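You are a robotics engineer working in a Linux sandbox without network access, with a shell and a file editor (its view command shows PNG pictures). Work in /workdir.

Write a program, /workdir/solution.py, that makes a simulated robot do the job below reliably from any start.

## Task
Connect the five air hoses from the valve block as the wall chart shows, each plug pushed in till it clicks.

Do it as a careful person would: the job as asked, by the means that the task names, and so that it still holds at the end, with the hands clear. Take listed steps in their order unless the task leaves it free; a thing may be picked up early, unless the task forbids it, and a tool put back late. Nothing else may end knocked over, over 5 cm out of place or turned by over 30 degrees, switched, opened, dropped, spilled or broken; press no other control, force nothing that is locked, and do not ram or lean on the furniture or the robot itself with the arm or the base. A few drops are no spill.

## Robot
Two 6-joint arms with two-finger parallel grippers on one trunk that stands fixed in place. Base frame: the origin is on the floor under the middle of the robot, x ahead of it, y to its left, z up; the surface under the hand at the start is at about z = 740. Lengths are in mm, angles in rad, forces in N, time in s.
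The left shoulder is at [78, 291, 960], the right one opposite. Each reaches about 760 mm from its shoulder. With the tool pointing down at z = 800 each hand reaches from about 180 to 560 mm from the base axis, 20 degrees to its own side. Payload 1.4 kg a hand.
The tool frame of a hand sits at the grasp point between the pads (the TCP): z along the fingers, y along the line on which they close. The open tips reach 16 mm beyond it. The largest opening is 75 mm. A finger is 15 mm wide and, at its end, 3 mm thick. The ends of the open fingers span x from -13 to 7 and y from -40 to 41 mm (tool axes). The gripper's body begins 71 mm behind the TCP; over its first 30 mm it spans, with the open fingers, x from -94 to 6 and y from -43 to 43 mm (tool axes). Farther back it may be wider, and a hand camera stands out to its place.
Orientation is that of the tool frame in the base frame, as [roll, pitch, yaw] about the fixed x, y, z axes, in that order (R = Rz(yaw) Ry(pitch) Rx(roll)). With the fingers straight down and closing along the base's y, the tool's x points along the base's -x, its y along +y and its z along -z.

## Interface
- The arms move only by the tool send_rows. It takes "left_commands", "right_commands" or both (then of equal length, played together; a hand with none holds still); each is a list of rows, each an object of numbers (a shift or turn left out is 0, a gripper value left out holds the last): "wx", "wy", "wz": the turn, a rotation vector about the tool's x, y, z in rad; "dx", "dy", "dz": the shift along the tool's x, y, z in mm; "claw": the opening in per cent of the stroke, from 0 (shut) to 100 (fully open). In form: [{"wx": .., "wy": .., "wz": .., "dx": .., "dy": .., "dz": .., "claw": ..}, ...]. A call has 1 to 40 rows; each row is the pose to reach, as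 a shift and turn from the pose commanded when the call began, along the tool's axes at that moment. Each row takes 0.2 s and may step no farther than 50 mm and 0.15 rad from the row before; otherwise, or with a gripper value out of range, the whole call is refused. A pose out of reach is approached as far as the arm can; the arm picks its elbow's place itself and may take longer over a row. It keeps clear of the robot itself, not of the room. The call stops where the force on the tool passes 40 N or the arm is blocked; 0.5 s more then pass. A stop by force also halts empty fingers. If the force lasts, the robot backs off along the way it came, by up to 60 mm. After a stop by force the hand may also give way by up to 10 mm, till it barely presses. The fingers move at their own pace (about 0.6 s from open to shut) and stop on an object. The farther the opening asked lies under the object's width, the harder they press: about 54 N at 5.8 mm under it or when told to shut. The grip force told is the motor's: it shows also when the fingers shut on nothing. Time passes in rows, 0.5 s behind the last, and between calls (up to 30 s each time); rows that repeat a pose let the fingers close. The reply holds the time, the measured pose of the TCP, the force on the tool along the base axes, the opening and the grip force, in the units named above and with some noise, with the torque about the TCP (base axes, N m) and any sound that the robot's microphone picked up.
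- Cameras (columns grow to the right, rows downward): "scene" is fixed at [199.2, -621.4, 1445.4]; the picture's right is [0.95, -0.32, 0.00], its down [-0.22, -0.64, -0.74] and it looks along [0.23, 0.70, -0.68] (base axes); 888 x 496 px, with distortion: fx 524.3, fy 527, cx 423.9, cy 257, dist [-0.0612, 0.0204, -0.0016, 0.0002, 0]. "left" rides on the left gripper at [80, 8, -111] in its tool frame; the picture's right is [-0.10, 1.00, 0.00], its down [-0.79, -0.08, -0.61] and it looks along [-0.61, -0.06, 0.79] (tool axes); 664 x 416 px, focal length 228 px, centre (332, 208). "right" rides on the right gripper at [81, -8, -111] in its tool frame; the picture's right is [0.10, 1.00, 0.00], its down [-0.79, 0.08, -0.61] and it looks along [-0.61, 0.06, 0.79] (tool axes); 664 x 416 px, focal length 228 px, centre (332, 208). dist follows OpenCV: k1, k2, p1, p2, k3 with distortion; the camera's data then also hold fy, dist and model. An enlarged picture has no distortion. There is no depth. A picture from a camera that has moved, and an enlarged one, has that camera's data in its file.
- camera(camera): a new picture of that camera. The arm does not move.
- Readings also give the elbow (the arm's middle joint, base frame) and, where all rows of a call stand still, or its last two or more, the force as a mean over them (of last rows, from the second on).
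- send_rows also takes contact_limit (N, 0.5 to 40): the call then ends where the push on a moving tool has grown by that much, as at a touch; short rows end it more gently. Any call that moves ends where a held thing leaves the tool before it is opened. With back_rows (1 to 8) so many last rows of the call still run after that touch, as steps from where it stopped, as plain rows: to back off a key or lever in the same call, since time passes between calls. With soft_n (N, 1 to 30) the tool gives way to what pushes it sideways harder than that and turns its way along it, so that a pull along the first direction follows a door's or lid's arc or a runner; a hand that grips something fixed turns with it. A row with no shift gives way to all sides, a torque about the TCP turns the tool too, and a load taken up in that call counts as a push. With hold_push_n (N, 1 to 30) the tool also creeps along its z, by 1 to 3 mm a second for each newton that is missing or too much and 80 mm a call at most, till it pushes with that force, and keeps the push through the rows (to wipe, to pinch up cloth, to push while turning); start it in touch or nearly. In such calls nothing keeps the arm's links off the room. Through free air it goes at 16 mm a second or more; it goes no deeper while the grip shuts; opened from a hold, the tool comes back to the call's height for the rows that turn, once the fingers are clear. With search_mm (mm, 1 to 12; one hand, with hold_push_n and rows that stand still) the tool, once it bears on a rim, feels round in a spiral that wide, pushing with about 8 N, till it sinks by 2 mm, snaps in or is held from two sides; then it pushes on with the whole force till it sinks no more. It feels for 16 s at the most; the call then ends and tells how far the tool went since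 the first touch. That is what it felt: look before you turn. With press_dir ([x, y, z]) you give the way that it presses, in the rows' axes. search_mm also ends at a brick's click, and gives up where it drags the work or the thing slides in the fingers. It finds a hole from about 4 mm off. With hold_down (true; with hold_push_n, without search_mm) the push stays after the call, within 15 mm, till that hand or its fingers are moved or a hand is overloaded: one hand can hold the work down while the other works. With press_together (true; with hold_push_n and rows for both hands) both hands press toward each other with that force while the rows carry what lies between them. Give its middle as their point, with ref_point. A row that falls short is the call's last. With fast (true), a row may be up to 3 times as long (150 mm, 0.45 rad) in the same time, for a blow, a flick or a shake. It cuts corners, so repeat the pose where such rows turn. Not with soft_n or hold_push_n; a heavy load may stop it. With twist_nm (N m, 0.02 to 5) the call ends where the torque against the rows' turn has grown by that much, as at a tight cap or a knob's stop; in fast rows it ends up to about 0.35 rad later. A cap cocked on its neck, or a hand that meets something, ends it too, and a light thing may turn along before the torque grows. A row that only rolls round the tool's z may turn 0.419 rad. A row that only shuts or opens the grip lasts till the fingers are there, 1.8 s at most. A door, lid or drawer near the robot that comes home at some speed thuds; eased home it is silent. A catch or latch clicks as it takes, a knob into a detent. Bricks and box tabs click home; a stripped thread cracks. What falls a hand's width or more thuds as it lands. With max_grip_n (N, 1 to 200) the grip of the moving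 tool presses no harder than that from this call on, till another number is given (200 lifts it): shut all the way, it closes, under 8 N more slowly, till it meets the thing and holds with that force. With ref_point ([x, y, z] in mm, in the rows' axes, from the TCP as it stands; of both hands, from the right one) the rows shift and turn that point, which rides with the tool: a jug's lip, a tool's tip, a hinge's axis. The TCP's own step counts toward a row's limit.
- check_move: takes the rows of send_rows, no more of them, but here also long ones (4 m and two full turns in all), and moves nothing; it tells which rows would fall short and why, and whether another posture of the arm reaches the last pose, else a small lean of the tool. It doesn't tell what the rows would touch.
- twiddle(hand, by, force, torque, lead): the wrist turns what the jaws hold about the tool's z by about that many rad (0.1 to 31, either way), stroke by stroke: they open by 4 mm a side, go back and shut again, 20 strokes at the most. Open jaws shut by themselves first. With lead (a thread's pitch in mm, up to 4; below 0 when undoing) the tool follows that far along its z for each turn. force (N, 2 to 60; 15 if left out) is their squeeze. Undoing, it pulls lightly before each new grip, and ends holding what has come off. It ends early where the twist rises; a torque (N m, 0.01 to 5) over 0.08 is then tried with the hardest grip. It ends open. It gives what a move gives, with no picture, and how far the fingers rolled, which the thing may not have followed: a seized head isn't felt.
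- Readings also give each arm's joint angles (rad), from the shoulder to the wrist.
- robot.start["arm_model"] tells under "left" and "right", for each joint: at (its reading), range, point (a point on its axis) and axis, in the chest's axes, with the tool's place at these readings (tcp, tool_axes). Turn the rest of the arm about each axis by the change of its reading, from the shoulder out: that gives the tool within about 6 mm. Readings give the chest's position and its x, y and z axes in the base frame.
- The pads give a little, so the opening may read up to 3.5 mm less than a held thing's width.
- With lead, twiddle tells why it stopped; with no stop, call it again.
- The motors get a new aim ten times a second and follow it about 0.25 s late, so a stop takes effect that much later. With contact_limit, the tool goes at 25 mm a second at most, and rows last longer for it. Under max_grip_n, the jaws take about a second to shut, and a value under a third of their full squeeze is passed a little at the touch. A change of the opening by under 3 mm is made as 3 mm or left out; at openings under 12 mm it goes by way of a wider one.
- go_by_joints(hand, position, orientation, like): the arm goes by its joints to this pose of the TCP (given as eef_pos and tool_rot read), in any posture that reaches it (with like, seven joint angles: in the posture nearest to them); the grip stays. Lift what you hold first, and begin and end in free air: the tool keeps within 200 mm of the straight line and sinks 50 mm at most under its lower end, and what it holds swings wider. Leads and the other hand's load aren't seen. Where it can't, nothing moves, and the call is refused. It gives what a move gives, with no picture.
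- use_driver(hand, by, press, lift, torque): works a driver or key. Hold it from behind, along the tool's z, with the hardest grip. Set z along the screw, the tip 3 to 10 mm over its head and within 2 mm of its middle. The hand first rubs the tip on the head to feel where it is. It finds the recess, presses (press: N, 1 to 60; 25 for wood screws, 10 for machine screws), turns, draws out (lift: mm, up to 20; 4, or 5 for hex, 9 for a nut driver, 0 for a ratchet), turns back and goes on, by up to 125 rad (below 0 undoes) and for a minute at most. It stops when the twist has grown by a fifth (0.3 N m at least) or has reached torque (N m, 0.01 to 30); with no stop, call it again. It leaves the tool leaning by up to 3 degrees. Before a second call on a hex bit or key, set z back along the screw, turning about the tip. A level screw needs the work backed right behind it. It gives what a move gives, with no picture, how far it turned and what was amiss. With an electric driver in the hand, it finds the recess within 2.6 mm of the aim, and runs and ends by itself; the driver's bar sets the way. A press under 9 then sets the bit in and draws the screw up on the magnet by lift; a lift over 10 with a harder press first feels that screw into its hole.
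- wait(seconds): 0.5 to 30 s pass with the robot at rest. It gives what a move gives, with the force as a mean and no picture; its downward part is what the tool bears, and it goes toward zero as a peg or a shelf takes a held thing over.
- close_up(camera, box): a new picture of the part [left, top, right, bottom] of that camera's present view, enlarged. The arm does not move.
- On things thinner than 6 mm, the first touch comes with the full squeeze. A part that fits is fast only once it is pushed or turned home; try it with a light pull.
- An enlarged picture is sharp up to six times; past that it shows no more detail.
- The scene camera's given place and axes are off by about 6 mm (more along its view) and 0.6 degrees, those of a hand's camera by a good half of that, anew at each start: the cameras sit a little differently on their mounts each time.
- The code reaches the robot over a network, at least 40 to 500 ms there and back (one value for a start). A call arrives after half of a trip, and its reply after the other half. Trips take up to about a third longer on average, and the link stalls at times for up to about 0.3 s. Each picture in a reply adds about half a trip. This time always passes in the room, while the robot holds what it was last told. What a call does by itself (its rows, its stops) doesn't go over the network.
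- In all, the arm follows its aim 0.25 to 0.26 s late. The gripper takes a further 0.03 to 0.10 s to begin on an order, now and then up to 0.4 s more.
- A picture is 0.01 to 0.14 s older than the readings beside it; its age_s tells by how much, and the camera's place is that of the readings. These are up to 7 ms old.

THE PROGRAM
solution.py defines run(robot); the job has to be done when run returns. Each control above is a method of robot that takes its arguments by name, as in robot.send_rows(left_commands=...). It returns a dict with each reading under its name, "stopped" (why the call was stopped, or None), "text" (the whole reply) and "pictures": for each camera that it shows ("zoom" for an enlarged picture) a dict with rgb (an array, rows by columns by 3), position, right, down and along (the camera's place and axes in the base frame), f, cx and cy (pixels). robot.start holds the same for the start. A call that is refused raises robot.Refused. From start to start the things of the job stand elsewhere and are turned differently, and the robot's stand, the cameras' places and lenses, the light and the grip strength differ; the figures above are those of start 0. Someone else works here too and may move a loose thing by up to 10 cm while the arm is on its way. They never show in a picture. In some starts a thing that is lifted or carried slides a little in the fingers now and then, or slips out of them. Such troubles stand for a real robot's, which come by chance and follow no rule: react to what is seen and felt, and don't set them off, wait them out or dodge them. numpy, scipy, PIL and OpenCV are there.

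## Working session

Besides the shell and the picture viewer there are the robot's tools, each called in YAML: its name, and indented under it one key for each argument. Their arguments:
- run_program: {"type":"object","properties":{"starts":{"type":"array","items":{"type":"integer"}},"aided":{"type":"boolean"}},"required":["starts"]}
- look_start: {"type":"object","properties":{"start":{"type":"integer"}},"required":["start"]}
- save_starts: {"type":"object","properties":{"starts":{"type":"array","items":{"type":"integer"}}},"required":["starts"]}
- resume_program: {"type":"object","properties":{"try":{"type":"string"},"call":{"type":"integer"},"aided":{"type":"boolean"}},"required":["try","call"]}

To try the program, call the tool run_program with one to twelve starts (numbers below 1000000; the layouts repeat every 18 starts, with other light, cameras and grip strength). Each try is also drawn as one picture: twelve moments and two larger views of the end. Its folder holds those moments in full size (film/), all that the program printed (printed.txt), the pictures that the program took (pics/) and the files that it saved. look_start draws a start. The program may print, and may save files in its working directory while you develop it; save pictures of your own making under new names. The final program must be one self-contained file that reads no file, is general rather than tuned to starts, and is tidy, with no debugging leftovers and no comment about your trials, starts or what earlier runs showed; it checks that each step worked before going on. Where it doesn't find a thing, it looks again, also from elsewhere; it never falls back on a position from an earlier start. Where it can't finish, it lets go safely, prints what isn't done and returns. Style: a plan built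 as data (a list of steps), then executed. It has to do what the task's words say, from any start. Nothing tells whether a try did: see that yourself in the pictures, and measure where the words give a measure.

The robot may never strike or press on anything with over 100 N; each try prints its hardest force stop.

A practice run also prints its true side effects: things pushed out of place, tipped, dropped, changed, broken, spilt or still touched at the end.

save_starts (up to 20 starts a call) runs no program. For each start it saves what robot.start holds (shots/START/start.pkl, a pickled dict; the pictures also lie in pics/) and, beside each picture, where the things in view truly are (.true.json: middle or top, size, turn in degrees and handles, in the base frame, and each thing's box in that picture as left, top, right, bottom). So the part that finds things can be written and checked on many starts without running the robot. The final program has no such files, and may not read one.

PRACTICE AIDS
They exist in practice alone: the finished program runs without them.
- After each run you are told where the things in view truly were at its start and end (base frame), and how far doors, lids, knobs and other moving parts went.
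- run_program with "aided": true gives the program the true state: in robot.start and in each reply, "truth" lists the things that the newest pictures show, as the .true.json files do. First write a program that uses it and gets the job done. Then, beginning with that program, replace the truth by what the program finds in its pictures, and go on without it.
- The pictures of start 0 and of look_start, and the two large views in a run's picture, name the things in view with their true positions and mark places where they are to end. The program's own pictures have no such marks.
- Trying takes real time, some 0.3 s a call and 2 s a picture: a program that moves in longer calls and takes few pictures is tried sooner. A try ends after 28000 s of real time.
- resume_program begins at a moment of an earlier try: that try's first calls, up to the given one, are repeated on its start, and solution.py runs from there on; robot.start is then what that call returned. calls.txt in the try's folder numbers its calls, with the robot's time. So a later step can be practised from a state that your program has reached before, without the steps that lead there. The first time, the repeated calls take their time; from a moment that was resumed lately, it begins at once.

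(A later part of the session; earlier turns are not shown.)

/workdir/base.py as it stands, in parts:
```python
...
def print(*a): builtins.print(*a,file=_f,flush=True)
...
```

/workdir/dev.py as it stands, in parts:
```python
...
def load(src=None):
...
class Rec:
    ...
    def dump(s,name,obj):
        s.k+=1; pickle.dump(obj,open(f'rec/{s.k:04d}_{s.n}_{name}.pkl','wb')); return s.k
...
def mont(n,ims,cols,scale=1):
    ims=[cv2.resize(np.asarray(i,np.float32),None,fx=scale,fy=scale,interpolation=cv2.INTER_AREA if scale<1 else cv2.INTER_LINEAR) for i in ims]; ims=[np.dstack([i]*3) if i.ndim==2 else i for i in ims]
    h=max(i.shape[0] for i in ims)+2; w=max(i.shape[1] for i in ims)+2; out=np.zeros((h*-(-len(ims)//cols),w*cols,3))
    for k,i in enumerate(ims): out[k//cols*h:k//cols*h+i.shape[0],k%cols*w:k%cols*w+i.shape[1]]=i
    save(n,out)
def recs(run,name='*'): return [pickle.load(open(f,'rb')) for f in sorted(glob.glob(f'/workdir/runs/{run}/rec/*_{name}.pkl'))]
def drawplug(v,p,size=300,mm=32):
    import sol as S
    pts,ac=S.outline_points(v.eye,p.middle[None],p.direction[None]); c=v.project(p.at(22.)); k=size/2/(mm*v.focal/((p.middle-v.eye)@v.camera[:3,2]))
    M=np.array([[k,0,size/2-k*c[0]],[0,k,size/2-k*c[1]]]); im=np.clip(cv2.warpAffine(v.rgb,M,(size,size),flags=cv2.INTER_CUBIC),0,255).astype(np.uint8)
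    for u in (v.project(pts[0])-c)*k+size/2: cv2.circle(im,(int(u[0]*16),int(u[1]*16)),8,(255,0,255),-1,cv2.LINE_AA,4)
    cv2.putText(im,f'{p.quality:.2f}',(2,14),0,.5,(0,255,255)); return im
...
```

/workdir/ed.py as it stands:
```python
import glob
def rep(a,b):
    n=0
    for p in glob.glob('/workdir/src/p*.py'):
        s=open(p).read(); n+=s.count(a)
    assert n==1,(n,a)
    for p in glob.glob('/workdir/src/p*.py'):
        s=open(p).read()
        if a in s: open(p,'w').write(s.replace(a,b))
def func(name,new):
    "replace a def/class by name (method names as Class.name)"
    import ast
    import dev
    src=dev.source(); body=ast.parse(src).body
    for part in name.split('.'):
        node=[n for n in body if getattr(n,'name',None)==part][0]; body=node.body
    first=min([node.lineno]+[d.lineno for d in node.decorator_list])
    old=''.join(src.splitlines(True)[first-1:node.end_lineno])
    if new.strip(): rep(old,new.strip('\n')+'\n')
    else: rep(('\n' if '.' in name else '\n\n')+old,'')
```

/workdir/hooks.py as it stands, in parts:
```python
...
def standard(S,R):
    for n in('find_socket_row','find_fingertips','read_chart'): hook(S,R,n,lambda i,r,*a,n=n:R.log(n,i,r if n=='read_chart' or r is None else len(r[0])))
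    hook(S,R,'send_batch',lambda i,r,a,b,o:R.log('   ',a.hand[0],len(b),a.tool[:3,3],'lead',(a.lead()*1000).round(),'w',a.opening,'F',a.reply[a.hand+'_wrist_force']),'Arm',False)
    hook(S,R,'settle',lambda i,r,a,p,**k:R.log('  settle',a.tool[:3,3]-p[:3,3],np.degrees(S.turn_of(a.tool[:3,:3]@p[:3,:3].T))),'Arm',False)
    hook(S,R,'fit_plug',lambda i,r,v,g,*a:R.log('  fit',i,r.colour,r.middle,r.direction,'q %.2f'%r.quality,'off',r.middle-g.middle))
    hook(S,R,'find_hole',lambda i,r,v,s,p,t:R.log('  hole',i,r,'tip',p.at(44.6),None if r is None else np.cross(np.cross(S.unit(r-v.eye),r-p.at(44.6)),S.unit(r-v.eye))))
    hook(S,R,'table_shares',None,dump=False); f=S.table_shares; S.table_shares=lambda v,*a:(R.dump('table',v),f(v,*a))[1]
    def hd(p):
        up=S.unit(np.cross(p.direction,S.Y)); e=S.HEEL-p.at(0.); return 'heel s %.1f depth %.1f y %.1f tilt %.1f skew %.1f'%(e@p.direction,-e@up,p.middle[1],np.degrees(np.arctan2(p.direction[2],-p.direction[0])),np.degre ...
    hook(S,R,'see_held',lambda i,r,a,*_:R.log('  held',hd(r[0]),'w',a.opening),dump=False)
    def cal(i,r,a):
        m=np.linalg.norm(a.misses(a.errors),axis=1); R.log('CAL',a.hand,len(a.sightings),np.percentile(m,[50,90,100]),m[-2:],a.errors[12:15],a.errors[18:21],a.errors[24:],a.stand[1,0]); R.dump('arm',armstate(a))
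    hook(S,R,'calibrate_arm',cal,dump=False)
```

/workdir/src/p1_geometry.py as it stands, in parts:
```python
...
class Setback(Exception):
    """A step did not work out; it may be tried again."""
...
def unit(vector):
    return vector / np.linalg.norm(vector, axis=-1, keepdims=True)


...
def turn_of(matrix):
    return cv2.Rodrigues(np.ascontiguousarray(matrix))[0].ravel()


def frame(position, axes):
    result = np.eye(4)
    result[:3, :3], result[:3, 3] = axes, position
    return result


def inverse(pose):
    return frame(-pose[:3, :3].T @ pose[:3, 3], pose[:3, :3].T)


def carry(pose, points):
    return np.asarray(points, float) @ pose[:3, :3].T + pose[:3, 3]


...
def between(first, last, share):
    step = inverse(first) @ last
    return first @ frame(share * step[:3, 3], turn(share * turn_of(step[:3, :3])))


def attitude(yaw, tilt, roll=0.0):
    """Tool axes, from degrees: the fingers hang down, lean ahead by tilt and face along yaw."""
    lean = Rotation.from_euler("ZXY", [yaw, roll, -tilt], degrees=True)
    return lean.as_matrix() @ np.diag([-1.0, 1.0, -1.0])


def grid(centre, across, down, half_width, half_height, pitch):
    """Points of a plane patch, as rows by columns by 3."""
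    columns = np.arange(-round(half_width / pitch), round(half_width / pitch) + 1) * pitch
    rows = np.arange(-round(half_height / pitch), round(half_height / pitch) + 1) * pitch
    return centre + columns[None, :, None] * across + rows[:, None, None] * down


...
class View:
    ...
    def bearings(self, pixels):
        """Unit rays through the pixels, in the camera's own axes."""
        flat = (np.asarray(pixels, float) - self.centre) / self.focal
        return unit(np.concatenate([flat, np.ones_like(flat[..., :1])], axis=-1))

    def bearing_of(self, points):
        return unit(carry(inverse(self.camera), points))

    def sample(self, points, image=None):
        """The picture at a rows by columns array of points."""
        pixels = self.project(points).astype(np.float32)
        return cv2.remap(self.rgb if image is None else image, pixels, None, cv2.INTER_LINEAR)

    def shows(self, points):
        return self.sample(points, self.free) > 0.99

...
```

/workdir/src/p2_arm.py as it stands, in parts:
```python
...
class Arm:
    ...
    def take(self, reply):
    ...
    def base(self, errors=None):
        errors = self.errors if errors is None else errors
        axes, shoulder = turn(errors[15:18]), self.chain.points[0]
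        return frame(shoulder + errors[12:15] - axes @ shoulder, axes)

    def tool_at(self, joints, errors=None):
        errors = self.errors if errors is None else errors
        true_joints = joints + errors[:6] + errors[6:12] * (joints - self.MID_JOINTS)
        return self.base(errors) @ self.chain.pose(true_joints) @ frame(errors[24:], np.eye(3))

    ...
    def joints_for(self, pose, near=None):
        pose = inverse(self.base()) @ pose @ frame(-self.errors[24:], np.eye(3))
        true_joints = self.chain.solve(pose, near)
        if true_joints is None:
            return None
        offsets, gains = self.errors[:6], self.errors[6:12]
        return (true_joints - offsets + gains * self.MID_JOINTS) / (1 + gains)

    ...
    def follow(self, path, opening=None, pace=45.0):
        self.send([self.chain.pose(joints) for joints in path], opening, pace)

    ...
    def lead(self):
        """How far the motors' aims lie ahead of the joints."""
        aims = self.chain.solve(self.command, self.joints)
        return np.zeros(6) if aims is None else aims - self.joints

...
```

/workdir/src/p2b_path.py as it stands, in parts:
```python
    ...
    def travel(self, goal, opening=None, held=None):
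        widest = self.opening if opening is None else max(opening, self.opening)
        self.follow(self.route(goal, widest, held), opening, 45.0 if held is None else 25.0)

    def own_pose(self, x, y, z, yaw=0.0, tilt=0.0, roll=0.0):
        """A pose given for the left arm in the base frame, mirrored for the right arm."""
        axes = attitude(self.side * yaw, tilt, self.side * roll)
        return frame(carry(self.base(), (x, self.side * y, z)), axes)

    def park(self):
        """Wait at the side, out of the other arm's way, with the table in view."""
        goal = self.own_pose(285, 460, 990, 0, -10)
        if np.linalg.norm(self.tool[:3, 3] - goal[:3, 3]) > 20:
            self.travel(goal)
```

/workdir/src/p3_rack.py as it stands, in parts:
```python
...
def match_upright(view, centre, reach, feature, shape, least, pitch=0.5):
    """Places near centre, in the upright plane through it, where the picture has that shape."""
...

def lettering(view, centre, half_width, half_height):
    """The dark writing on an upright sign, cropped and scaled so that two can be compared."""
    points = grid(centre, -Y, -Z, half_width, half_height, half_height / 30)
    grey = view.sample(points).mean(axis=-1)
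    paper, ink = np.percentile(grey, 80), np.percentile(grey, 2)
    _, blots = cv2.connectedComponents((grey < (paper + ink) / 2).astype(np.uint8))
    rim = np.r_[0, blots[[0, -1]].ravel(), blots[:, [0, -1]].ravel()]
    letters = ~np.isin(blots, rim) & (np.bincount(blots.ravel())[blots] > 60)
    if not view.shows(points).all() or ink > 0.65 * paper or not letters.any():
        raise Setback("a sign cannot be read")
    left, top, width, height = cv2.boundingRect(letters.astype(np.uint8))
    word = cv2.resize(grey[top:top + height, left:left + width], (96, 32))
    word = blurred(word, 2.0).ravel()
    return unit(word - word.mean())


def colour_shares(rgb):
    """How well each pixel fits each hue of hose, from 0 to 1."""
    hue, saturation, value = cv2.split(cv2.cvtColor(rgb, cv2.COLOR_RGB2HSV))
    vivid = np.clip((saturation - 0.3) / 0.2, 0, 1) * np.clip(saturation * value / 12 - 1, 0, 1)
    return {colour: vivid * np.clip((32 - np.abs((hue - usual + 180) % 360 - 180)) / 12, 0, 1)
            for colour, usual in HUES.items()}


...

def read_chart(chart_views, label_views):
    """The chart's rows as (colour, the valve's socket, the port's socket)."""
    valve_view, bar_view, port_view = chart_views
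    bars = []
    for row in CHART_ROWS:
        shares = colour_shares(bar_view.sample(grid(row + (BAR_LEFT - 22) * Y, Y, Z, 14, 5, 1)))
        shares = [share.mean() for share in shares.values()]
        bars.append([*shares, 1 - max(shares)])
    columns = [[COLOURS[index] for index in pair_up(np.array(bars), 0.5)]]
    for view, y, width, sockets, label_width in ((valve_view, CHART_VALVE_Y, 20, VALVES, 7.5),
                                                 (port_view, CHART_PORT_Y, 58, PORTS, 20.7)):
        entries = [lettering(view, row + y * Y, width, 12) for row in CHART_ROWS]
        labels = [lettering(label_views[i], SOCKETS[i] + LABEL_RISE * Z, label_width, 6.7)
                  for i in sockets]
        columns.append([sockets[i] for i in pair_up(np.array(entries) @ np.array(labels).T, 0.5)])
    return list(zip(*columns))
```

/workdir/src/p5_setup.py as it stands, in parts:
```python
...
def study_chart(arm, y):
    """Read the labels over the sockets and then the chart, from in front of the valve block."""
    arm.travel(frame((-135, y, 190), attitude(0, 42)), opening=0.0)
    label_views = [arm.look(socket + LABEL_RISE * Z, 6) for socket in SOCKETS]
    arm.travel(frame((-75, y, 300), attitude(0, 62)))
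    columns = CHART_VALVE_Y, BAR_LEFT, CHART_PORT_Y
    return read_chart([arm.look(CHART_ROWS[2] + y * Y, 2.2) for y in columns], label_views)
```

```bash
cd /workdir && python3 - <<'E'
from ed import *
func('Arm.own_pose','''
    def own_pose(self, x, y, z, yaw=0.0, tilt=0.0, roll=0.0):
        """A pose given for the left arm in the base frame, mirrored for the right arm and
        brought within the joints' limits."""
        axes = attitude(self.side * yaw, tilt, self.side * roll)
        pose = frame(carry(self.base(), (x, self.side * y, z)), axes)
        joints = self.joints_for(pose)
        if joints is None:
            return pose
        return self.tool_at(np.clip(joints, *(self.chain.limits + (0.06, -0.06)).T))
''')
rep("self.own_pose(285, 460, 990, 0, -10)","self.own_pose(290, 460, 970, 0, -8)")
E
python3 - <<'E'
from dev import *
S=load(); from sol import *
f=S.pair_up
def g(l,least): print(l); return f(l,-1)
S.pair_up=g
ims=[]
for s in(0,9):
    (cv,lv),k,r=recs(f'011_start{s}','read_chart')[0]; print(read_chart(cv,lv))
    ims+=[cv[2].rgb]
for (v,),k,r in recs('011_start0','find_socket_row'):
    print(np.array(match_upright(v, SOCKETS[4], (480, 110), blueness, ring_shape, 0.5, 1.0))[:,1:].T); ims.append(v.rgb)
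mont('v/a.png',ims,2)
E
```

```text
[[0. 1. 0. 0. 0.]
 [0. 0. 0. 1. 0.]
 [0. 0. 1. 0. 0.]
 [1. 0. 0. 0. 0.]
 [0. 0. 0. 0. 1.]]
[[ 0.99  0.23  0.06 -0.11 -0.11]
 [ 0.25  0.99  0.6  -0.08  0.06]
 [ 0.02  0.59  0.97  0.05  0.5 ]
 [-0.23 -0.07  0.19  0.98  0.01]
 [-0.05  0.02  0.48 -0.11  0.97]]
[[ 0.16 -0.34  0.98  0.07  0.09]
 [ 0.99  0.04  0.13  0.09  0.28]
 [-0.02  0.16 -0.15  0.19  0.03]
 [ 0.01  0.99 -0.36  0.06 -0.01]
 [ 0.11  0.07  0.03  0.98 -0.15]]
[('yellow', 2, 7), ('blue', 3, 0), ('green', 4, 9), ('red', 5, 1), ('white', 6, 8)]
[[0. 1. 0. 0. 0.]
 [0. 0. 0. 1. 0.]
 [0. 0. 1. 0. 0.]
 [1. 0. 0. 0. 0.]
 [0. 0. 0. 0. 1.]]
[[ 0.99  0.23  0.06 -0.13 -0.07]
 [ 0.27  1.    0.61 -0.09  0.06]
 [ 0.04  0.58  0.99  0.11  0.51]
 [-0.11 -0.11  0.08  0.99 -0.02]
 [-0.08  0.05  0.5  -0.04  1.  ]]
[[ 0.16 -0.06  0.98  0.05  0.12]
 [ 0.99  0.07  0.13  0.06  0.29]
 [-0.03 -0.13 -0.19  0.18  0.06]
 [ 0.04 -0.01 -0.38  0.07 -0.05]
 [ 0.09  0.02  0.02  0.99 -0.14]]
[('yellow', 2, 7), ('blue', 3, 0), ('green', 4, 9), ('red', 5, 1), ('white', 6, 8)]
[[-306.38 -213.12  -24.95   18.98 -119.53   63.11]
 [ -12.6   -11.34   -8.87   -8.39  -10.44   -7.85]]
[[-196.42 -102.83   35.09   -8.44   79.    122.95  166.92]
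 [  -5.23   -4.     -2.08   -2.71   -1.31   -0.77    0.  ]]
```

View /workdir/v/a.png

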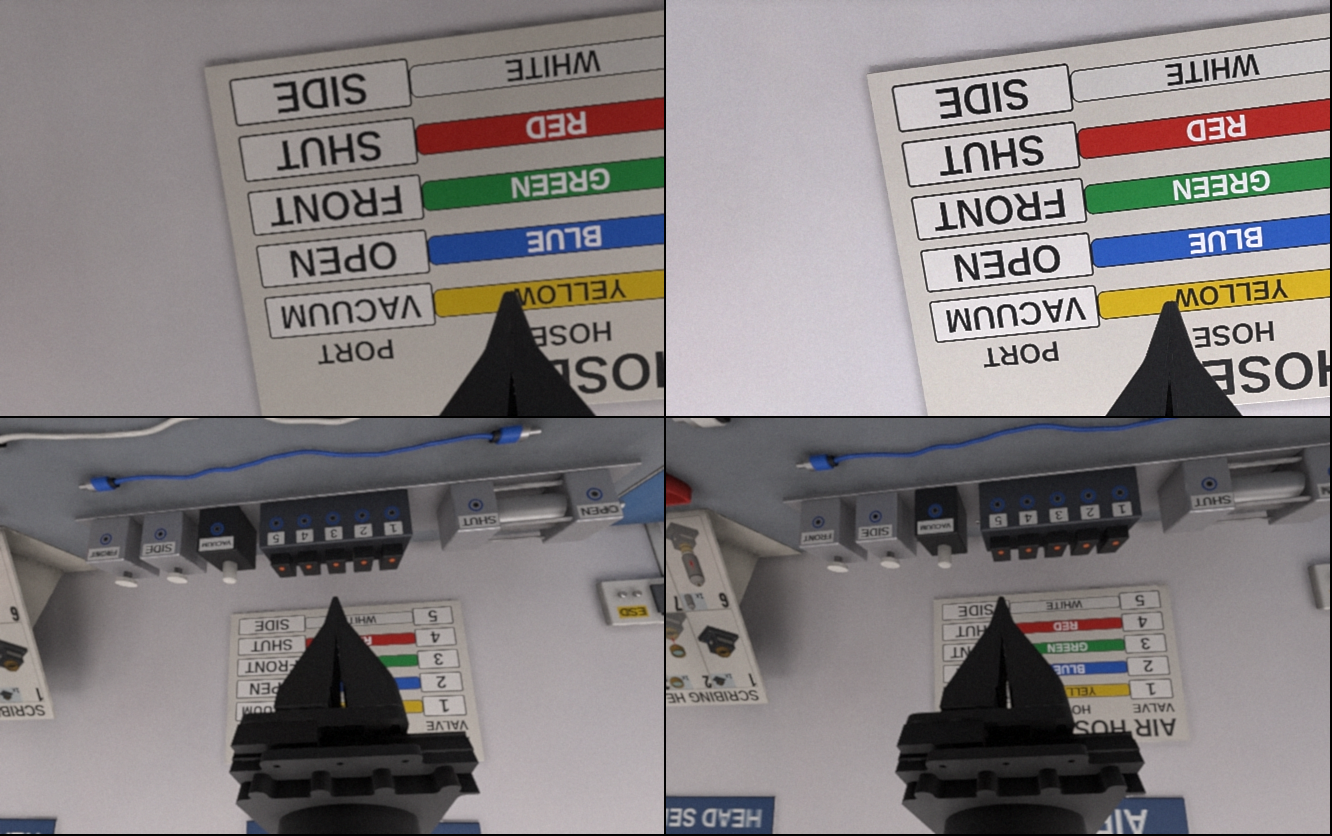

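```bash
cd /workdir && python3 - <<'E'
from ed import *
func('lettering','''
def sign_image(view, centre, half_width, half_height):
    points = grid(centre, -Y, -Z, half_width, half_height, 0.3)
    if not view.shows(points).all():
        raise Setback("a sign is out of view")
    return view.sample(points).mean(axis=-1)


def chart_entry(view, centre, half_width):
    """The writing in one of the chart's boxes, closely cropped."""
    grey = sign_image(view, centre, half_width, 12.5)
    _, blots = cv2.connectedComponents((grey < 0.6 * np.percentile(grey, 80)).astype(np.uint8))
    rim = np.r_[0, blots[[0, -1]].ravel(), blots[:, [0, -1]].ravel()]
    letters = ~np.isin(blots, rim) & (np.bincount(blots.ravel())[blots] > 200)
    if not letters.any():
        raise Setback("a box of the chart cannot be read")
    left, top, width, height = cv2.boundingRect(cv2.dilate(letters.astype(np.uint8), np.ones((9, 9))))
    return grey[top:top + height, left:left + width]


def likeness(entry, label):
    """How well an entry of the chart, at its best size, matches what a socket's label says."""
    sizes = (cv2.resize(entry, None, fx=scale, fy=scale, interpolation=cv2.INTER_AREA)
             for scale in np.geomspace(0.3, 0.8, 50))
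    return max((cv2.matchTemplate(label, word, cv2.TM_CCOEFF_NORMED).max() for word in sizes
                if np.all(np.less(word.shape, label.shape))), default=0.0)
''')
func('pair_up','''
def pair_up(scores, least):
    """For each row the column that goes with it; every pair has to be a clear match."""
    rows, columns = linear_sum_assignment(scores, maximize=True)
    if np.array(scores)[rows, columns].min() < least:
        raise Setback("the chart does not clearly match the rack")
    return columns
''')
func('read_chart','''
def read_chart(chart_views, label_views):
    """The chart's rows as (colour, the valve's socket, the port's socket)."""
    valve_view, bar_view, port_view = chart_views
    bars = []
    for row in CHART_ROWS:
        shares = colour_shares(bar_view.sample(grid(row + (BAR_LEFT - 22) * Y, Y, Z, 14, 5, 1)))
        shares = [share.mean() for share in shares.values()]
        bars.append([*shares, 1 - max(shares)])
    columns = [[COLOURS[index] for index in pair_up(bars, 0.5)]]
    for view, y, width, sockets in ((valve_view, CHART_VALVE_Y, 20, VALVES),
                                    (port_view, CHART_PORT_Y, 60, PORTS)):
        entries = [chart_entry(view, row + y * Y, width) for row in CHART_ROWS]
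        labels = [sign_image(label_views[i], SOCKETS[i] + LABEL_RISE * Z, 26, 10) for i in sockets]
        scores = [[likeness(entry, label) for label in labels] for entry in entries]
        columns.append([sockets[i] for i in pair_up(scores, 0.7)])
    return list(zip(*columns))
''')
func('find_socket_row','''
def longest_row(rings):
    """The most rings that lie on one nearly level line, from left to right."""
    rings = np.array(sorted(rings[:14], key=lambda ring: -ring[1]))
    lines = [(last, unit(first - last)) for first, last in itertools.combinations(rings, 2)]
    rows = [rings[np.linalg.norm(np.cross(rings - point, line), axis=1) < 3]
            for point, line in lines if line[1] > 0.95]
    return max(rows, key=len, default=[])


def find_socket_row(view):
    """Pick the sockets out of all blue rings in view by their spacing; gives them with bearings."""
    row = max((longest_row(match_upright(view, SOCKETS[4] + depth * (X - Z / 2), (480, 110),
                                         blueness, ring_shape, 0.5, 1.0))
               for depth in (0, -45, 45, -85, 90)), key=len)
    if len(row) < 7:
        return None
    seen, best, best_score = row[:, 1], [], 0.0
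    for picks in itertools.combinations(seen, 3):
        for known in itertools.combinations(SOCKETS[:, 1], 3):
            terms = np.array([[y, 1, -y * pick] for y, pick in zip(known, picks)])
            scale, shift, slant = np.linalg.lstsq(terms, picks, rcond=None)[0]
            if not 0.6 < scale < 1.6 or abs(slant) > 1e-3:
                continue
            expected = (scale * SOCKETS[:, 1] + shift) / (1 + slant * SOCKETS[:, 1])
            gaps = np.abs(expected[:, None] - seen)
            score = np.clip(1 - (gaps.min(axis=1) / 4) ** 2, 0, 1).sum()
            if score > best_score:
                best, best_score = np.argwhere(gaps < 4), score
    return (SOCKETS[best[:, 0]], view.bearing_of(row[best[:, 1]])) if len(best) >= 7 else None
''')
rep("frame((-75, y, 300), attitude(0, 62))","frame((-80, y, 300), attitude(0, 65))")
E
python3 - <<'E'
from dev import *
S=load(); from sol import *
f=S.pair_up
def g(l,least): l=np.array(l); print(np.sort(l,1)[:,-2:].T.ravel()); return f(l,-1)
S.pair_up=g
for s in(0,9):
    (cv,lv),k,r=recs(f'011_start{s}','read_chart')[0]; print(read_chart(cv,lv))
for (v,),k,r in recs('01?_start?','find_socket_row'): t=time.time(); print(len(find_socket_row(v)[0]),time.time()-t)
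E
```

```text
[0. 0. 0. 0. 0. 1. 1. 1. 1. 1.]
[0.82 0.69 0.7  0.67 0.63 0.97 0.98 0.98 0.98 0.98]
[0.35 0.52 0.43 0.58 0.5  0.97 0.97 0.97 0.97 0.97]
[('yellow', 2, 7), ('blue', 3, 0), ('green', 4, 9), ('red', 5, 1), ('white', 6, 8)]
[0. 0. 0. 0. 0. 1. 1. 1. 1. 1.]
[0.77 0.67 0.69 0.63 0.63 0.98 0.97 0.97 0.98 0.98]
[0.35 0.52 0.45 0.58 0.5  0.97 0.97 0.98 0.98 0.97]
[('yellow', 2, 7), ('blue', 3, 0), ('green', 4, 9), ('red', 5, 1), ('white', 6, 8)]
10 0.6084625720977783
10 0.5490529537200928
10 0.6201949119567871
10 0.6150550842285156
9 0.4647786617279053
10 0.537970781326294
```

run_program:
  starts: [0,9]
  aided: true

```text
start 0: the program ran to its end; ended at 92 s after 59 calls; force stops 1, the hardest at 40 N; side effects: none; picture: runs/012_start0/film.png
truly, at the start (base frame, mm): yellow air hose middle [296.0, 182.0, 743.0]; yellow hose plug middle [312.0, 407.0, 747.0], turned 175.0 degrees; yellow hose plug middle [276.0, -43.0, 747.0], turned -5.0 degrees; blue air hose middle [396.0, 11.0, 743.0]; blue hose plug middle [392.0, 236.0, 747.0], turned -179.0 degrees; blue hose plug middle [396.0, -215.0, 747.0], turned 0.0 degrees; green air hose middle [184.0, 46.0, 743.0]; green hose plug middle [179.0, 272.0, 747.0], turned -179.0 degrees; green hose plug middle [184.0, -179.0, 747.0], turned 1.0 degrees; red air hose middle [263.0, 63.0, 743.0]; red hose plug middle [270.0, 288.0, 747.0], turned 178.0 degrees; red hose plug middle [251.0, -162.0, 747.0], turned -3.0 degrees; white air hose middle [351.0, -45.0, 743.0]; white hose plug middle [358.0, 180.0, 747.0], turned 178.0 degrees; white hose plug middle [340.0, -271.0, 747.0], turned -2.0 degrees
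truly, at the end (base frame, mm): yellow air hose middle [296.0, 182.0, 743.0]; yellow hose plug middle [312.0, 407.0, 747.0], turned 175.0 degrees; yellow hose plug middle [276.0, -43.0, 747.0], turned -5.0 degrees; blue air hose middle [396.0, 11.0, 743.0]; blue hose plug middle [392.0, 236.0, 747.0], turned -179.0 degrees; blue hose plug middle [396.0, -215.0, 747.0], turned 0.0 degrees; green air hose middle [184.0, 46.0, 743.0]; green hose plug middle [179.0, 272.0, 747.0], turned -179.0 degrees; green hose plug middle [184.0, -179.0, 747.0], turned 1.0 degrees; red air hose middle [263.0, 63.0, 743.0]; red hose plug middle [270.0, 288.0, 747.0], turned 178.0 degrees; red hose plug middle [251.0, -162.0, 747.0], turned -3.0 degrees; white air hose middle [351.0, -45.0, 743.0]; white hose plug middle [358.0, 180.0, 747.0], turned 178.0 degrees; white hose plug middle [340.0, -271.0, 747.0], turned -2.0 degrees; copper nozzle middle [325.0, -640.0, 875.0], turned -90.0 degrees

start 9: the program ran to its end; ended at 107 s after 83 calls; force stops 0; side effects: air red hose a is still touched; picture: runs/012_start9/film.png
truly, at the start (base frame, mm): yellow air hose middle [385.0, 190.0, 743.0]; yellow hose plug middle [362.0, 414.0, 747.0], turned -175.0 degrees; yellow hose plug middle [404.0, -35.0, 747.0], turned 5.0 degrees; blue air hose middle [495.0, -14.0, 743.0]; blue hose plug middle [474.0, 210.0, 747.0], turned 160.0 degrees; blue hose plug middle [511.0, -238.0, 747.0], turned 2.0 degrees; green air hose middle [385.0, -3.0, 744.0]; green hose plug middle [327.0, 214.0, 747.0], turned -169.0 degrees; green hose plug middle [436.0, -222.0, 747.0], turned 16.0 degrees; red air hose middle [346.0, 63.0, 743.0]; red hose plug middle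 [352.0, 287.0, 747.0], turned -179.0 degrees; red hose plug middle [332.0, -162.0, 747.0], turned -3.0 degrees; white air hose middle [441.0, 181.0, 746.0]; white hose plug middle [480.0, 374.0, 747.0], turned -177.0 degrees; white hose plug middle [275.0, 116.0, 747.0], turned -105.0 degrees
truly, at the end (base frame, mm): yellow air hose middle [385.0, 190.0, 743.0]; yellow hose plug middle [362.0, 414.0, 747.0], turned -175.0 degrees; yellow hose plug middle [404.0, -35.0, 747.0], turned 5.0 degrees; blue air hose middle [495.0, -14.0, 743.0]; blue hose plug middle [474.0, 210.0, 747.0], turned 160.0 degrees; blue hose plug middle [511.0, -238.0, 747.0], turned 2.0 degrees; green air hose middle [386.0, -2.0, 744.0]; green hose plug middle [330.0, 216.0, 747.0], turned -161.0 degrees; green hose plug middle [436.0, -222.0, 747.0], turned 16.0 degrees; red air hose middle [371.0, 54.0, 750.0]; red hose plug middle [517.0, 173.0, 782.0], turned 90.0 degrees; red hose plug middle [333.0, -153.0, 747.0], turned -16.0 degrees; white air hose middle [441.0, 181.0, 747.0]; white hose plug middle [480.0, 374.0, 747.0], turned -176.0 degrees; white hose plug middle [275.0, 116.0, 747.0], turned -105.0 degrees; lens barrel middle [425.0, -590.0, 827.0], turned -90.0 degrees
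EXC row 1 steps farther than a row can; nothing moved
```

```bash
cd /workdir && for s in 0 9; do sed -n '/read_chart/,$p' runs/012_start$s/log.txt | cut -c1-200 | grep -v '^  '; done
```

```text
[46 64] read_chart 5 [('yellow', 2, 7), ('blue', 3, 0), ('green', 4, 9), ('red', 5, 1), ('white', 6, 8)]
[47 70]     l 15 [-168.04  409.34  227.79] lead [ -2.  14. -14.   4.  -3.  -3.] w 0.0 F [-1.3, -1.9, -1.7]
[49 70]   fit 7 white [-298.07  402.77    6.97] [ 1.   -0.04 -0.01] q 0.25 off [ 2.93 -0.73  0.32]
[50 70]   fit 8 white [-90.78 117.97   7.03] [ 0.08  0.99 -0.1 ] q 0.48 off [-1.28  3.97  0.38]
[50 70] []
[52 70]   fit 10 red [-178.68  226.5     6.97] [ 0.06  0.99 -0.11] q 0.49 off [0.82 3.   0.32]
[52 70] [Grasp(tilt=30, roll=0, backward=False), Grasp(tilt=30, roll=7, backward=False), Grasp(tilt=30, roll=-7, backward=False), Grasp(tilt=30, roll=13, backward=False), Grasp(tilt=30, roll=-13, back
[53 80]     l 25 [-177.83  219.63   49.76] lead [10. 10.  5. -9.  1. 14.] w 22.0 F [-0.6, -1.2, 1.4]
[54 80]   fit 11 red [-174.58  228.22    7.71] [0.05 1.   0.  ] q 0.52 off [4.1  1.72 1.06]
[55 82]     l 1 [-175.6   218.72   31.39] lead [ 3. 10.  2. -5.  1. 10.] w 22.0 F [-2.0, 1.2, 1.3]
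[56 83]     l 1 [-175.55  220.07   31.19] lead [ 2. 10. -2.  0. -0. 10.] w 22.0 F [-0.1, -0.5, 0.6]
[56 83]   settle [-0.52  0.14 -0.66] [ 0.03 -0.09 -0.03]
[57 84]    reply send_rows {'stopped': 'stopped in row 1 (left hand): the force on the tool passed its limit at 40 N (the readings are from after the stop); the commanded pose is now the measured one'
[57 84]   ! send_batch the left arm stopped: stopped in row 1 (left hand): the force on the tool passed its limit at 40 N (the readings are from after the stop); the commanded pose is now the measured
[57 84]   ! settle the left arm stopped: stopped in row 1 (left hand): the force on the tool passed its limit at 40 N (the readings are from after the stop); the commanded pose is now the measured one
[57 84] SETBACK the left arm stopped: stopped in row 1 (left hand): the force on the tool passed its limit at 40 N (the readings are from after the stop); the commanded pose is now the measured one
[58 86]    reply send_rows {'stops so far': '1, the hardest at 40 N'}
[58 86]     l 1 [-174.37  219.7    17.55] lead [ 0.  0.  1.  2. -1.  2.] w 30.0 F [-0.5, -0.5, 0.3]
[59 92]    reply send_rows {'stops so far': '1, the hardest at 40 N'}
[59 92]     l 26 [-165.25  411.56  225.88] lead [ -0.   6. -10.  16.  -3.  -4.] w 30.0 F [-1.4, -2.2, -0.6]
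[53 66] read_chart 6 [('yellow', 2, 7), ('blue', 3, 0), ('green', 4, 9), ('red', 5, 1), ('white', 6, 8)]
[54 72]     l 14 [-265.25  357.65  232.63] lead [  3.  11. -13.  10.  -2.  -2.] w 0.0 F [-2.4, -0.9, -0.9]
[56 72]   fit 8 white [-264.35   11.94    7.14] [-0.98  0.21 -0.06] q 0.67 off [-0.85  2.94  0.49]
[56 72] []
[58 72]   fit 10 red [-194.11  177.54    6.6 ] [ 0.02  0.99 -0.1 ] q 0.57 off [ 0.39  2.04 -0.05]
[58 72] [Grasp(tilt=30, roll=0, backward=False), Grasp(tilt=30, roll=7, backward=False), Grasp(tilt=30, roll=-7, backward=False), Grasp(tilt=30, roll=13, backward=False), Grasp(tilt=30, roll=-13, back
[59 81]     l 23 [-193.18  168.61   48.52] lead [ 2.  2.  7. -7.  5.  7.] w 22.0 F [-0.1, 0.8, 1.5]
[60 81]   fit 11 red [-192.63  175.38    7.87] [-0.02  1.   -0.  ] q 0.54 off [ 1.49 -2.16  1.22]
[61 83]     l 1 [-193.28  169.46   32.68] lead [ 8.  9. -0. -4.  4. 11.] w 22.0 F [-2.7, 0.7, 1.8]
[62 84]     l 1 [-194.16  167.22   30.12] lead [ 7.  5. -4. -1.  3.  7.] w 22.0 F [-2.3, 0.4, 0.3]
[63 85]     l 1 [-191.01  166.     31.87] lead [ 5.  2.  2. -3.  4.  2.] w 22.0 F [-0.9, 1.1, -0.4]
[64 86]     l 1 [-191.6   166.2    31.28] lead [ 3. -2.  5. -2.  4.  2.] w 22.0 F [1.9, -0.6, -0.8]
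[64 86]   settle [ 0.88 -0.87 -0.58] [-0.   -0.07 -0.12]
[65 87]     l 1 [-192.08  166.71   17.26] lead [ 1. 16. -2. -1.  3.  6.] w 22.0 F [-0.6, 0.0, 4.0]
[66 88]     l 1 [-191.87  165.99   16.82] lead [ -2.  22.   6. -19.   1.   8.] w 22.0 F [-4.5, 1.5, 6.5]
[66 88]   settle [ 0.62 -1.09  3.47] [ 0.11  0.18 -0.32]
[67 88]   fit 12 red [-191.98  175.33    6.78] [-0.02  1.   -0.  ] q 0.52 off [ 0.65 -0.05  0.16]
[68 90]     l 1 [-191.67  166.69   16.89] lead [ -0.  20.  11. -24.   0.   7.] w 12.2 F [-2.4, 0.0, 6.6]
[69 91]     l 2 [-194.19  167.71   46.38] lead [-2. -6. -6. 11. -3.  7.] w 12.2 F [0.0, 0.4, -1.4]
[69 91]   settle [ -2.41   0.68 -10.45] [ 0.25  0.34 -0.12]
[70 91]   fit 13 red [-194.34  178.99   36.08] [-0.03  1.    0.01] q 0.48 off [ 0.08  2.94 -0.13]
[70 91]   held heel s 6.6 depth 6.5 y -0.1 tilt 29.9 skew 0.2 w 12.2
[70 91] roll 0
[71 96]     l 18 [-52.28  72.61  56.03] lead [ 1.  3. 10. -9. -4.  0.] w 12.2 F [-0.3, 0.7, 1.3]
[72 96]   fit 14 red [-33.22  71.76  42.65] [1.   0.01 0.04] q 0.43 off [ 7.77 -0.7  -3.07]
[72 96]   held heel s -1.3 depth 2.8 y -0.8 tilt 27.9 skew 0.6 w 12.2
[72 96]   hole 15 [ 0.   70.24 42.12] tip [-3.65 72.04 43.89] [-0.22 -1.56 -0.32]
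[73 98]     l 1 [-54.74  72.15  56.13] lead [ 1.  7. -6.  5. -4. -3.] w 12.2 F [-5.4, 1.8, -0.9]
[74 99]     l 1 [-52.35  70.23  57.59] lead [-2.  3. -1.  4. -5. -2.] w 12.2 F [-2.9, 0.8, 0.5]
[75 100]     l 1 [-52.15  71.43  57.7 ] lead [-2.  0.  3.  2. -5. -1.] w 12.2 F [-0.1, -0.7, -0.8]
[76 101]     l 1 [-52.25  71.34  57.7 ] lead [-2. -3.  6.  1. -5.  2.] w 12.2 F [-0.8, -0.1, 0.2]
[77 102]     l 1 [-54.22  70.54  56.2 ] lead [-5. -4.  0.  7. -5.  2.] w 12.2 F [4.3, -0.8, -2.2]
[77 102]   settle [-1.48 -1.03 -1.82] [ 0.02  0.08 -0.2 ]
[78 102]   fit 16 red [-43.1   70.23  45.27] [ 1.   -0.02 -0.04] q 0.42 off [-7.33  0.8   3.25]
[78 102]   held heel s 6.2 depth 6.3 y -0.2 tilt 29.8 skew -0.1 w 12.2
[78 102]   hole 17 [ 0.   71.04 42.81] tip [-13.52  69.78  44.23] [1.49 1.91 3.44]
[79 104]     l 1 [-48.32  71.54  57.13] lead [-3.  2. -3. -3.  5.  3.] w 12.2 F [-1.5, -1.0, 0.4]
[80 105]     l 1 [-47.04  72.4   56.36] lead [ -1.   2.   2. -13.   8.   3.] w 12.2 F [-2.6, -0.1, 0.8]
[81 106]     l 1 [-44.94  71.66  56.58] lead [ -2.  -0.   5. -10.   2.   1.] w 12.2 F [-1.5, 0.3, -0.1]
[82 107]     l 1 [-47.32  72.18  52.54] lead [  1.  -5.  28. -22.  -1.   3.] w 12.2 F [1.2, 0.1, 0.9]
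[82 107] Traceback (most recent call last):
Refused: row 1 steps farther than a row can; nothing moved
```

View /workdir/runs/012_start0/film.png

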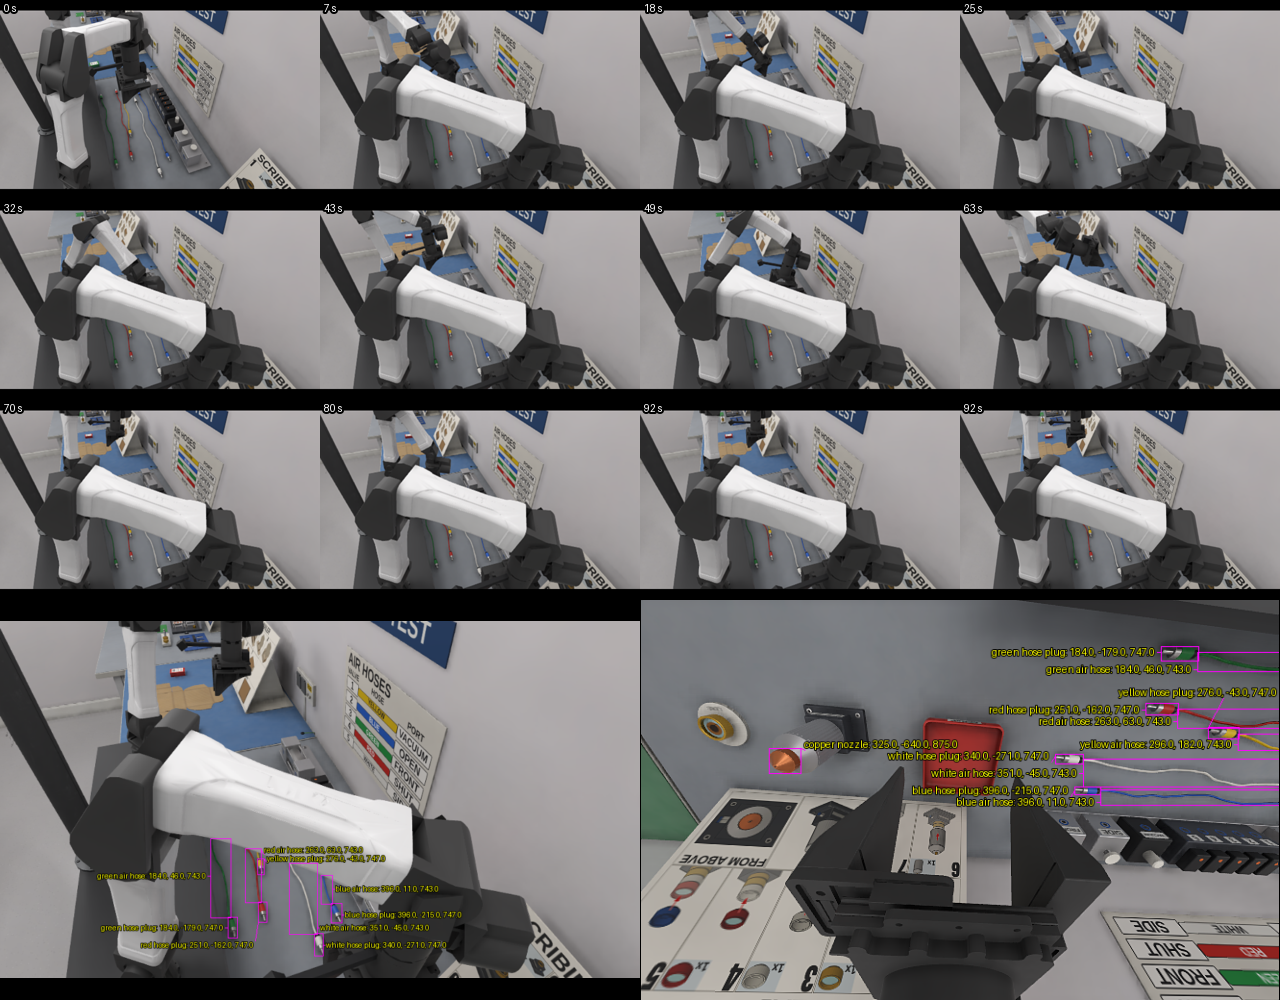

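```bash
cd /workdir && cp solution.py old/exp5.py && python3 - <<'E'
from ed import *
func('Arm.send','''
    def send(self, commands, opening=None, pace=45.0):
        """Run through poses given as the motors read them; a stop on the way is a setback."""
        poses = []
        for last, command in zip([self.command, *commands], commands):
            step = inverse(last) @ command
            count = max(np.linalg.norm(step[:3, 3]) / pace,
                        np.linalg.norm(turn_of(step[:3, :3])) / 0.14, 1)
            shares = np.linspace(0, 1, int(np.ceil(count)) + 1)[1:-1]
            poses += [between(last, command, share) for share in shares] + [command]
        for first in range(0, len(poses), 40):
            self.send_batch(poses[first:first + 40], opening)
''')
func('Arm.send_batch','''
    def send_batch(self, poses, opening):
        names = ("dx", "dy", "dz", "wx", "wy", "wz")
        claw = {} if opening is None else {"claw": 100 * opening / STROKE}
        steps = (inverse(self.command) @ pose for pose in poses)
        rows = [dict(zip(names, map(float, (*step[:3, 3], *turn_of(step[:3, :3])))), **claw)
                for step in steps]
        self.take(self.robot.send_rows(**{f"{self.hand}_commands": rows}))
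        if self.reply["stopped"]:
            self.command = self.reading
            raise Setback(f"the {self.hand} arm {self.reply['stopped']}")
        self.command = poses[-1]
''')
E
cat > solution.py <<'E'
import sys; sys.path.insert(0,'/workdir')
from hooks import *
def run(robot):
    S=load(); R=Rec(robot)
    a,o=[S.Arm(R,h) for h in('left','right')]
    o.park(); a.travel(a.own_pose(400,120,860,0,30),0.0); q0=a.joints+a.lead(); D=[]
    st=np.array([1,1.5,1.5,2,2,2])*1e-3
    for k in [*range(0,14),*range(14,-14,-1),*range(-14,10)]:
        a.follow([q0+k*st]); D.append((k*st,a.joints-q0))
    for n in (1,6):
      for k in (-10,10,-10,-14,-18,4,8,12,0,0):
        q=a.joints+a.lead(); a.follow(np.linspace(q,q0+k*st,n+1)[1:]); D.append((k*st,a.joints-q0))
    pickle.dump(np.array(D),open('fr.pkl','wb'))
E
```

```text
(no output)
```

run_program:
  starts: [9]
  aided: true

```text
start 9: the program ran to its end; ended at 100 s after 88 calls; force stops 0; side effects: none; picture: runs/013_start9/film.png
truly, at the start (base frame, mm): yellow air hose middle [385.0, 190.0, 743.0]; yellow hose plug middle [362.0, 414.0, 747.0], turned -175.0 degrees; yellow hose plug middle [404.0, -35.0, 747.0], turned 5.0 degrees; blue air hose middle [495.0, -14.0, 743.0]; blue hose plug middle [474.0, 210.0, 747.0], turned 160.0 degrees; blue hose plug middle [511.0, -238.0, 747.0], turned 2.0 degrees; green air hose middle [385.0, -3.0, 744.0]; green hose plug middle [327.0, 214.0, 747.0], turned -169.0 degrees; green hose plug middle [436.0, -222.0, 747.0], turned 16.0 degrees; red air hose middle [346.0, 63.0, 743.0]; red hose plug middle [352.0, 287.0, 747.0], turned -179.0 degrees; red hose plug middle [332.0, -162.0, 747.0], turned -3.0 degrees; white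 air hose middle [441.0, 181.0, 746.0]; white hose plug middle [480.0, 374.0, 747.0], turned -177.0 degrees; white hose plug middle [275.0, 116.0, 747.0], turned -105.0 degrees
truly, at the end (base frame, mm): yellow air hose middle [385.0, 190.0, 743.0]; yellow hose plug middle [362.0, 414.0, 747.0], turned -175.0 degrees; yellow hose plug middle [404.0, -35.0, 747.0], turned 5.0 degrees; blue air hose middle [495.0, -14.0, 743.0]; blue hose plug middle [474.0, 210.0, 747.0], turned 160.0 degrees; blue hose plug middle [511.0, -238.0, 747.0], turned 2.0 degrees; green air hose middle [385.0, -3.0, 744.0]; green hose plug middle [327.0, 214.0, 747.0], turned -169.0 degrees; green hose plug middle [436.0, -222.0, 747.0], turned 16.0 degrees; red air hose middle [346.0, 63.0, 743.0]; red hose plug middle [352.0, 287.0, 747.0], turned -179.0 degrees; red hose plug middle [332.0, -162.0, 747.0], turned -3.0 degrees; white air hose middle [441.0, 181.0, 746.0]; white hose plug middle [480.0, 374.0, 747.0], turned -177.0 degrees; white hose plug middle [275.0, 116.0, 747.0], turned -105.0 degrees; lens barrel middle [425.0, -590.0, 827.0], turned -90.0 degrees
```

```bash
cd /workdir && python3 - <<'E'
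from dev import *
S=load(); from sol import *
D=pickle.load(open('runs/013_start9/fr.pkl','rb'))*1000
ims=[]
for j in range(6):
    im=np.full((300,900,3),255,np.uint8); sc=140/np.abs(D[:,0,j]).max()
    for k,c in((0,(255,0,0)),(1,(0,0,255))):
        p=np.c_[np.arange(len(D))*10+10,150-D[:,k,j]*sc].astype(np.int32); cv2.polylines(im,[p],0,c)
        for u in p: cv2.circle(im,tuple(map(int,u)),2,c,-1)
    cv2.putText(im,f'J{j+1} max {np.abs(D[:,0,j]).max():.0f}',(2,290),0,.6,(0,0,0)); ims.append(im)
f=recs('012_start9','fit_plug'); ims.append(np.hstack([drawplug(a[0],r,mm=18) for a,k,r in f[-3:]])); ims.append(np.hstack([drawplug(a[0],r,mm=22) for a,k,r in f[-6:-3]]))
mont('v/a.png',ims,2)
E
```

```text
(no output)
```

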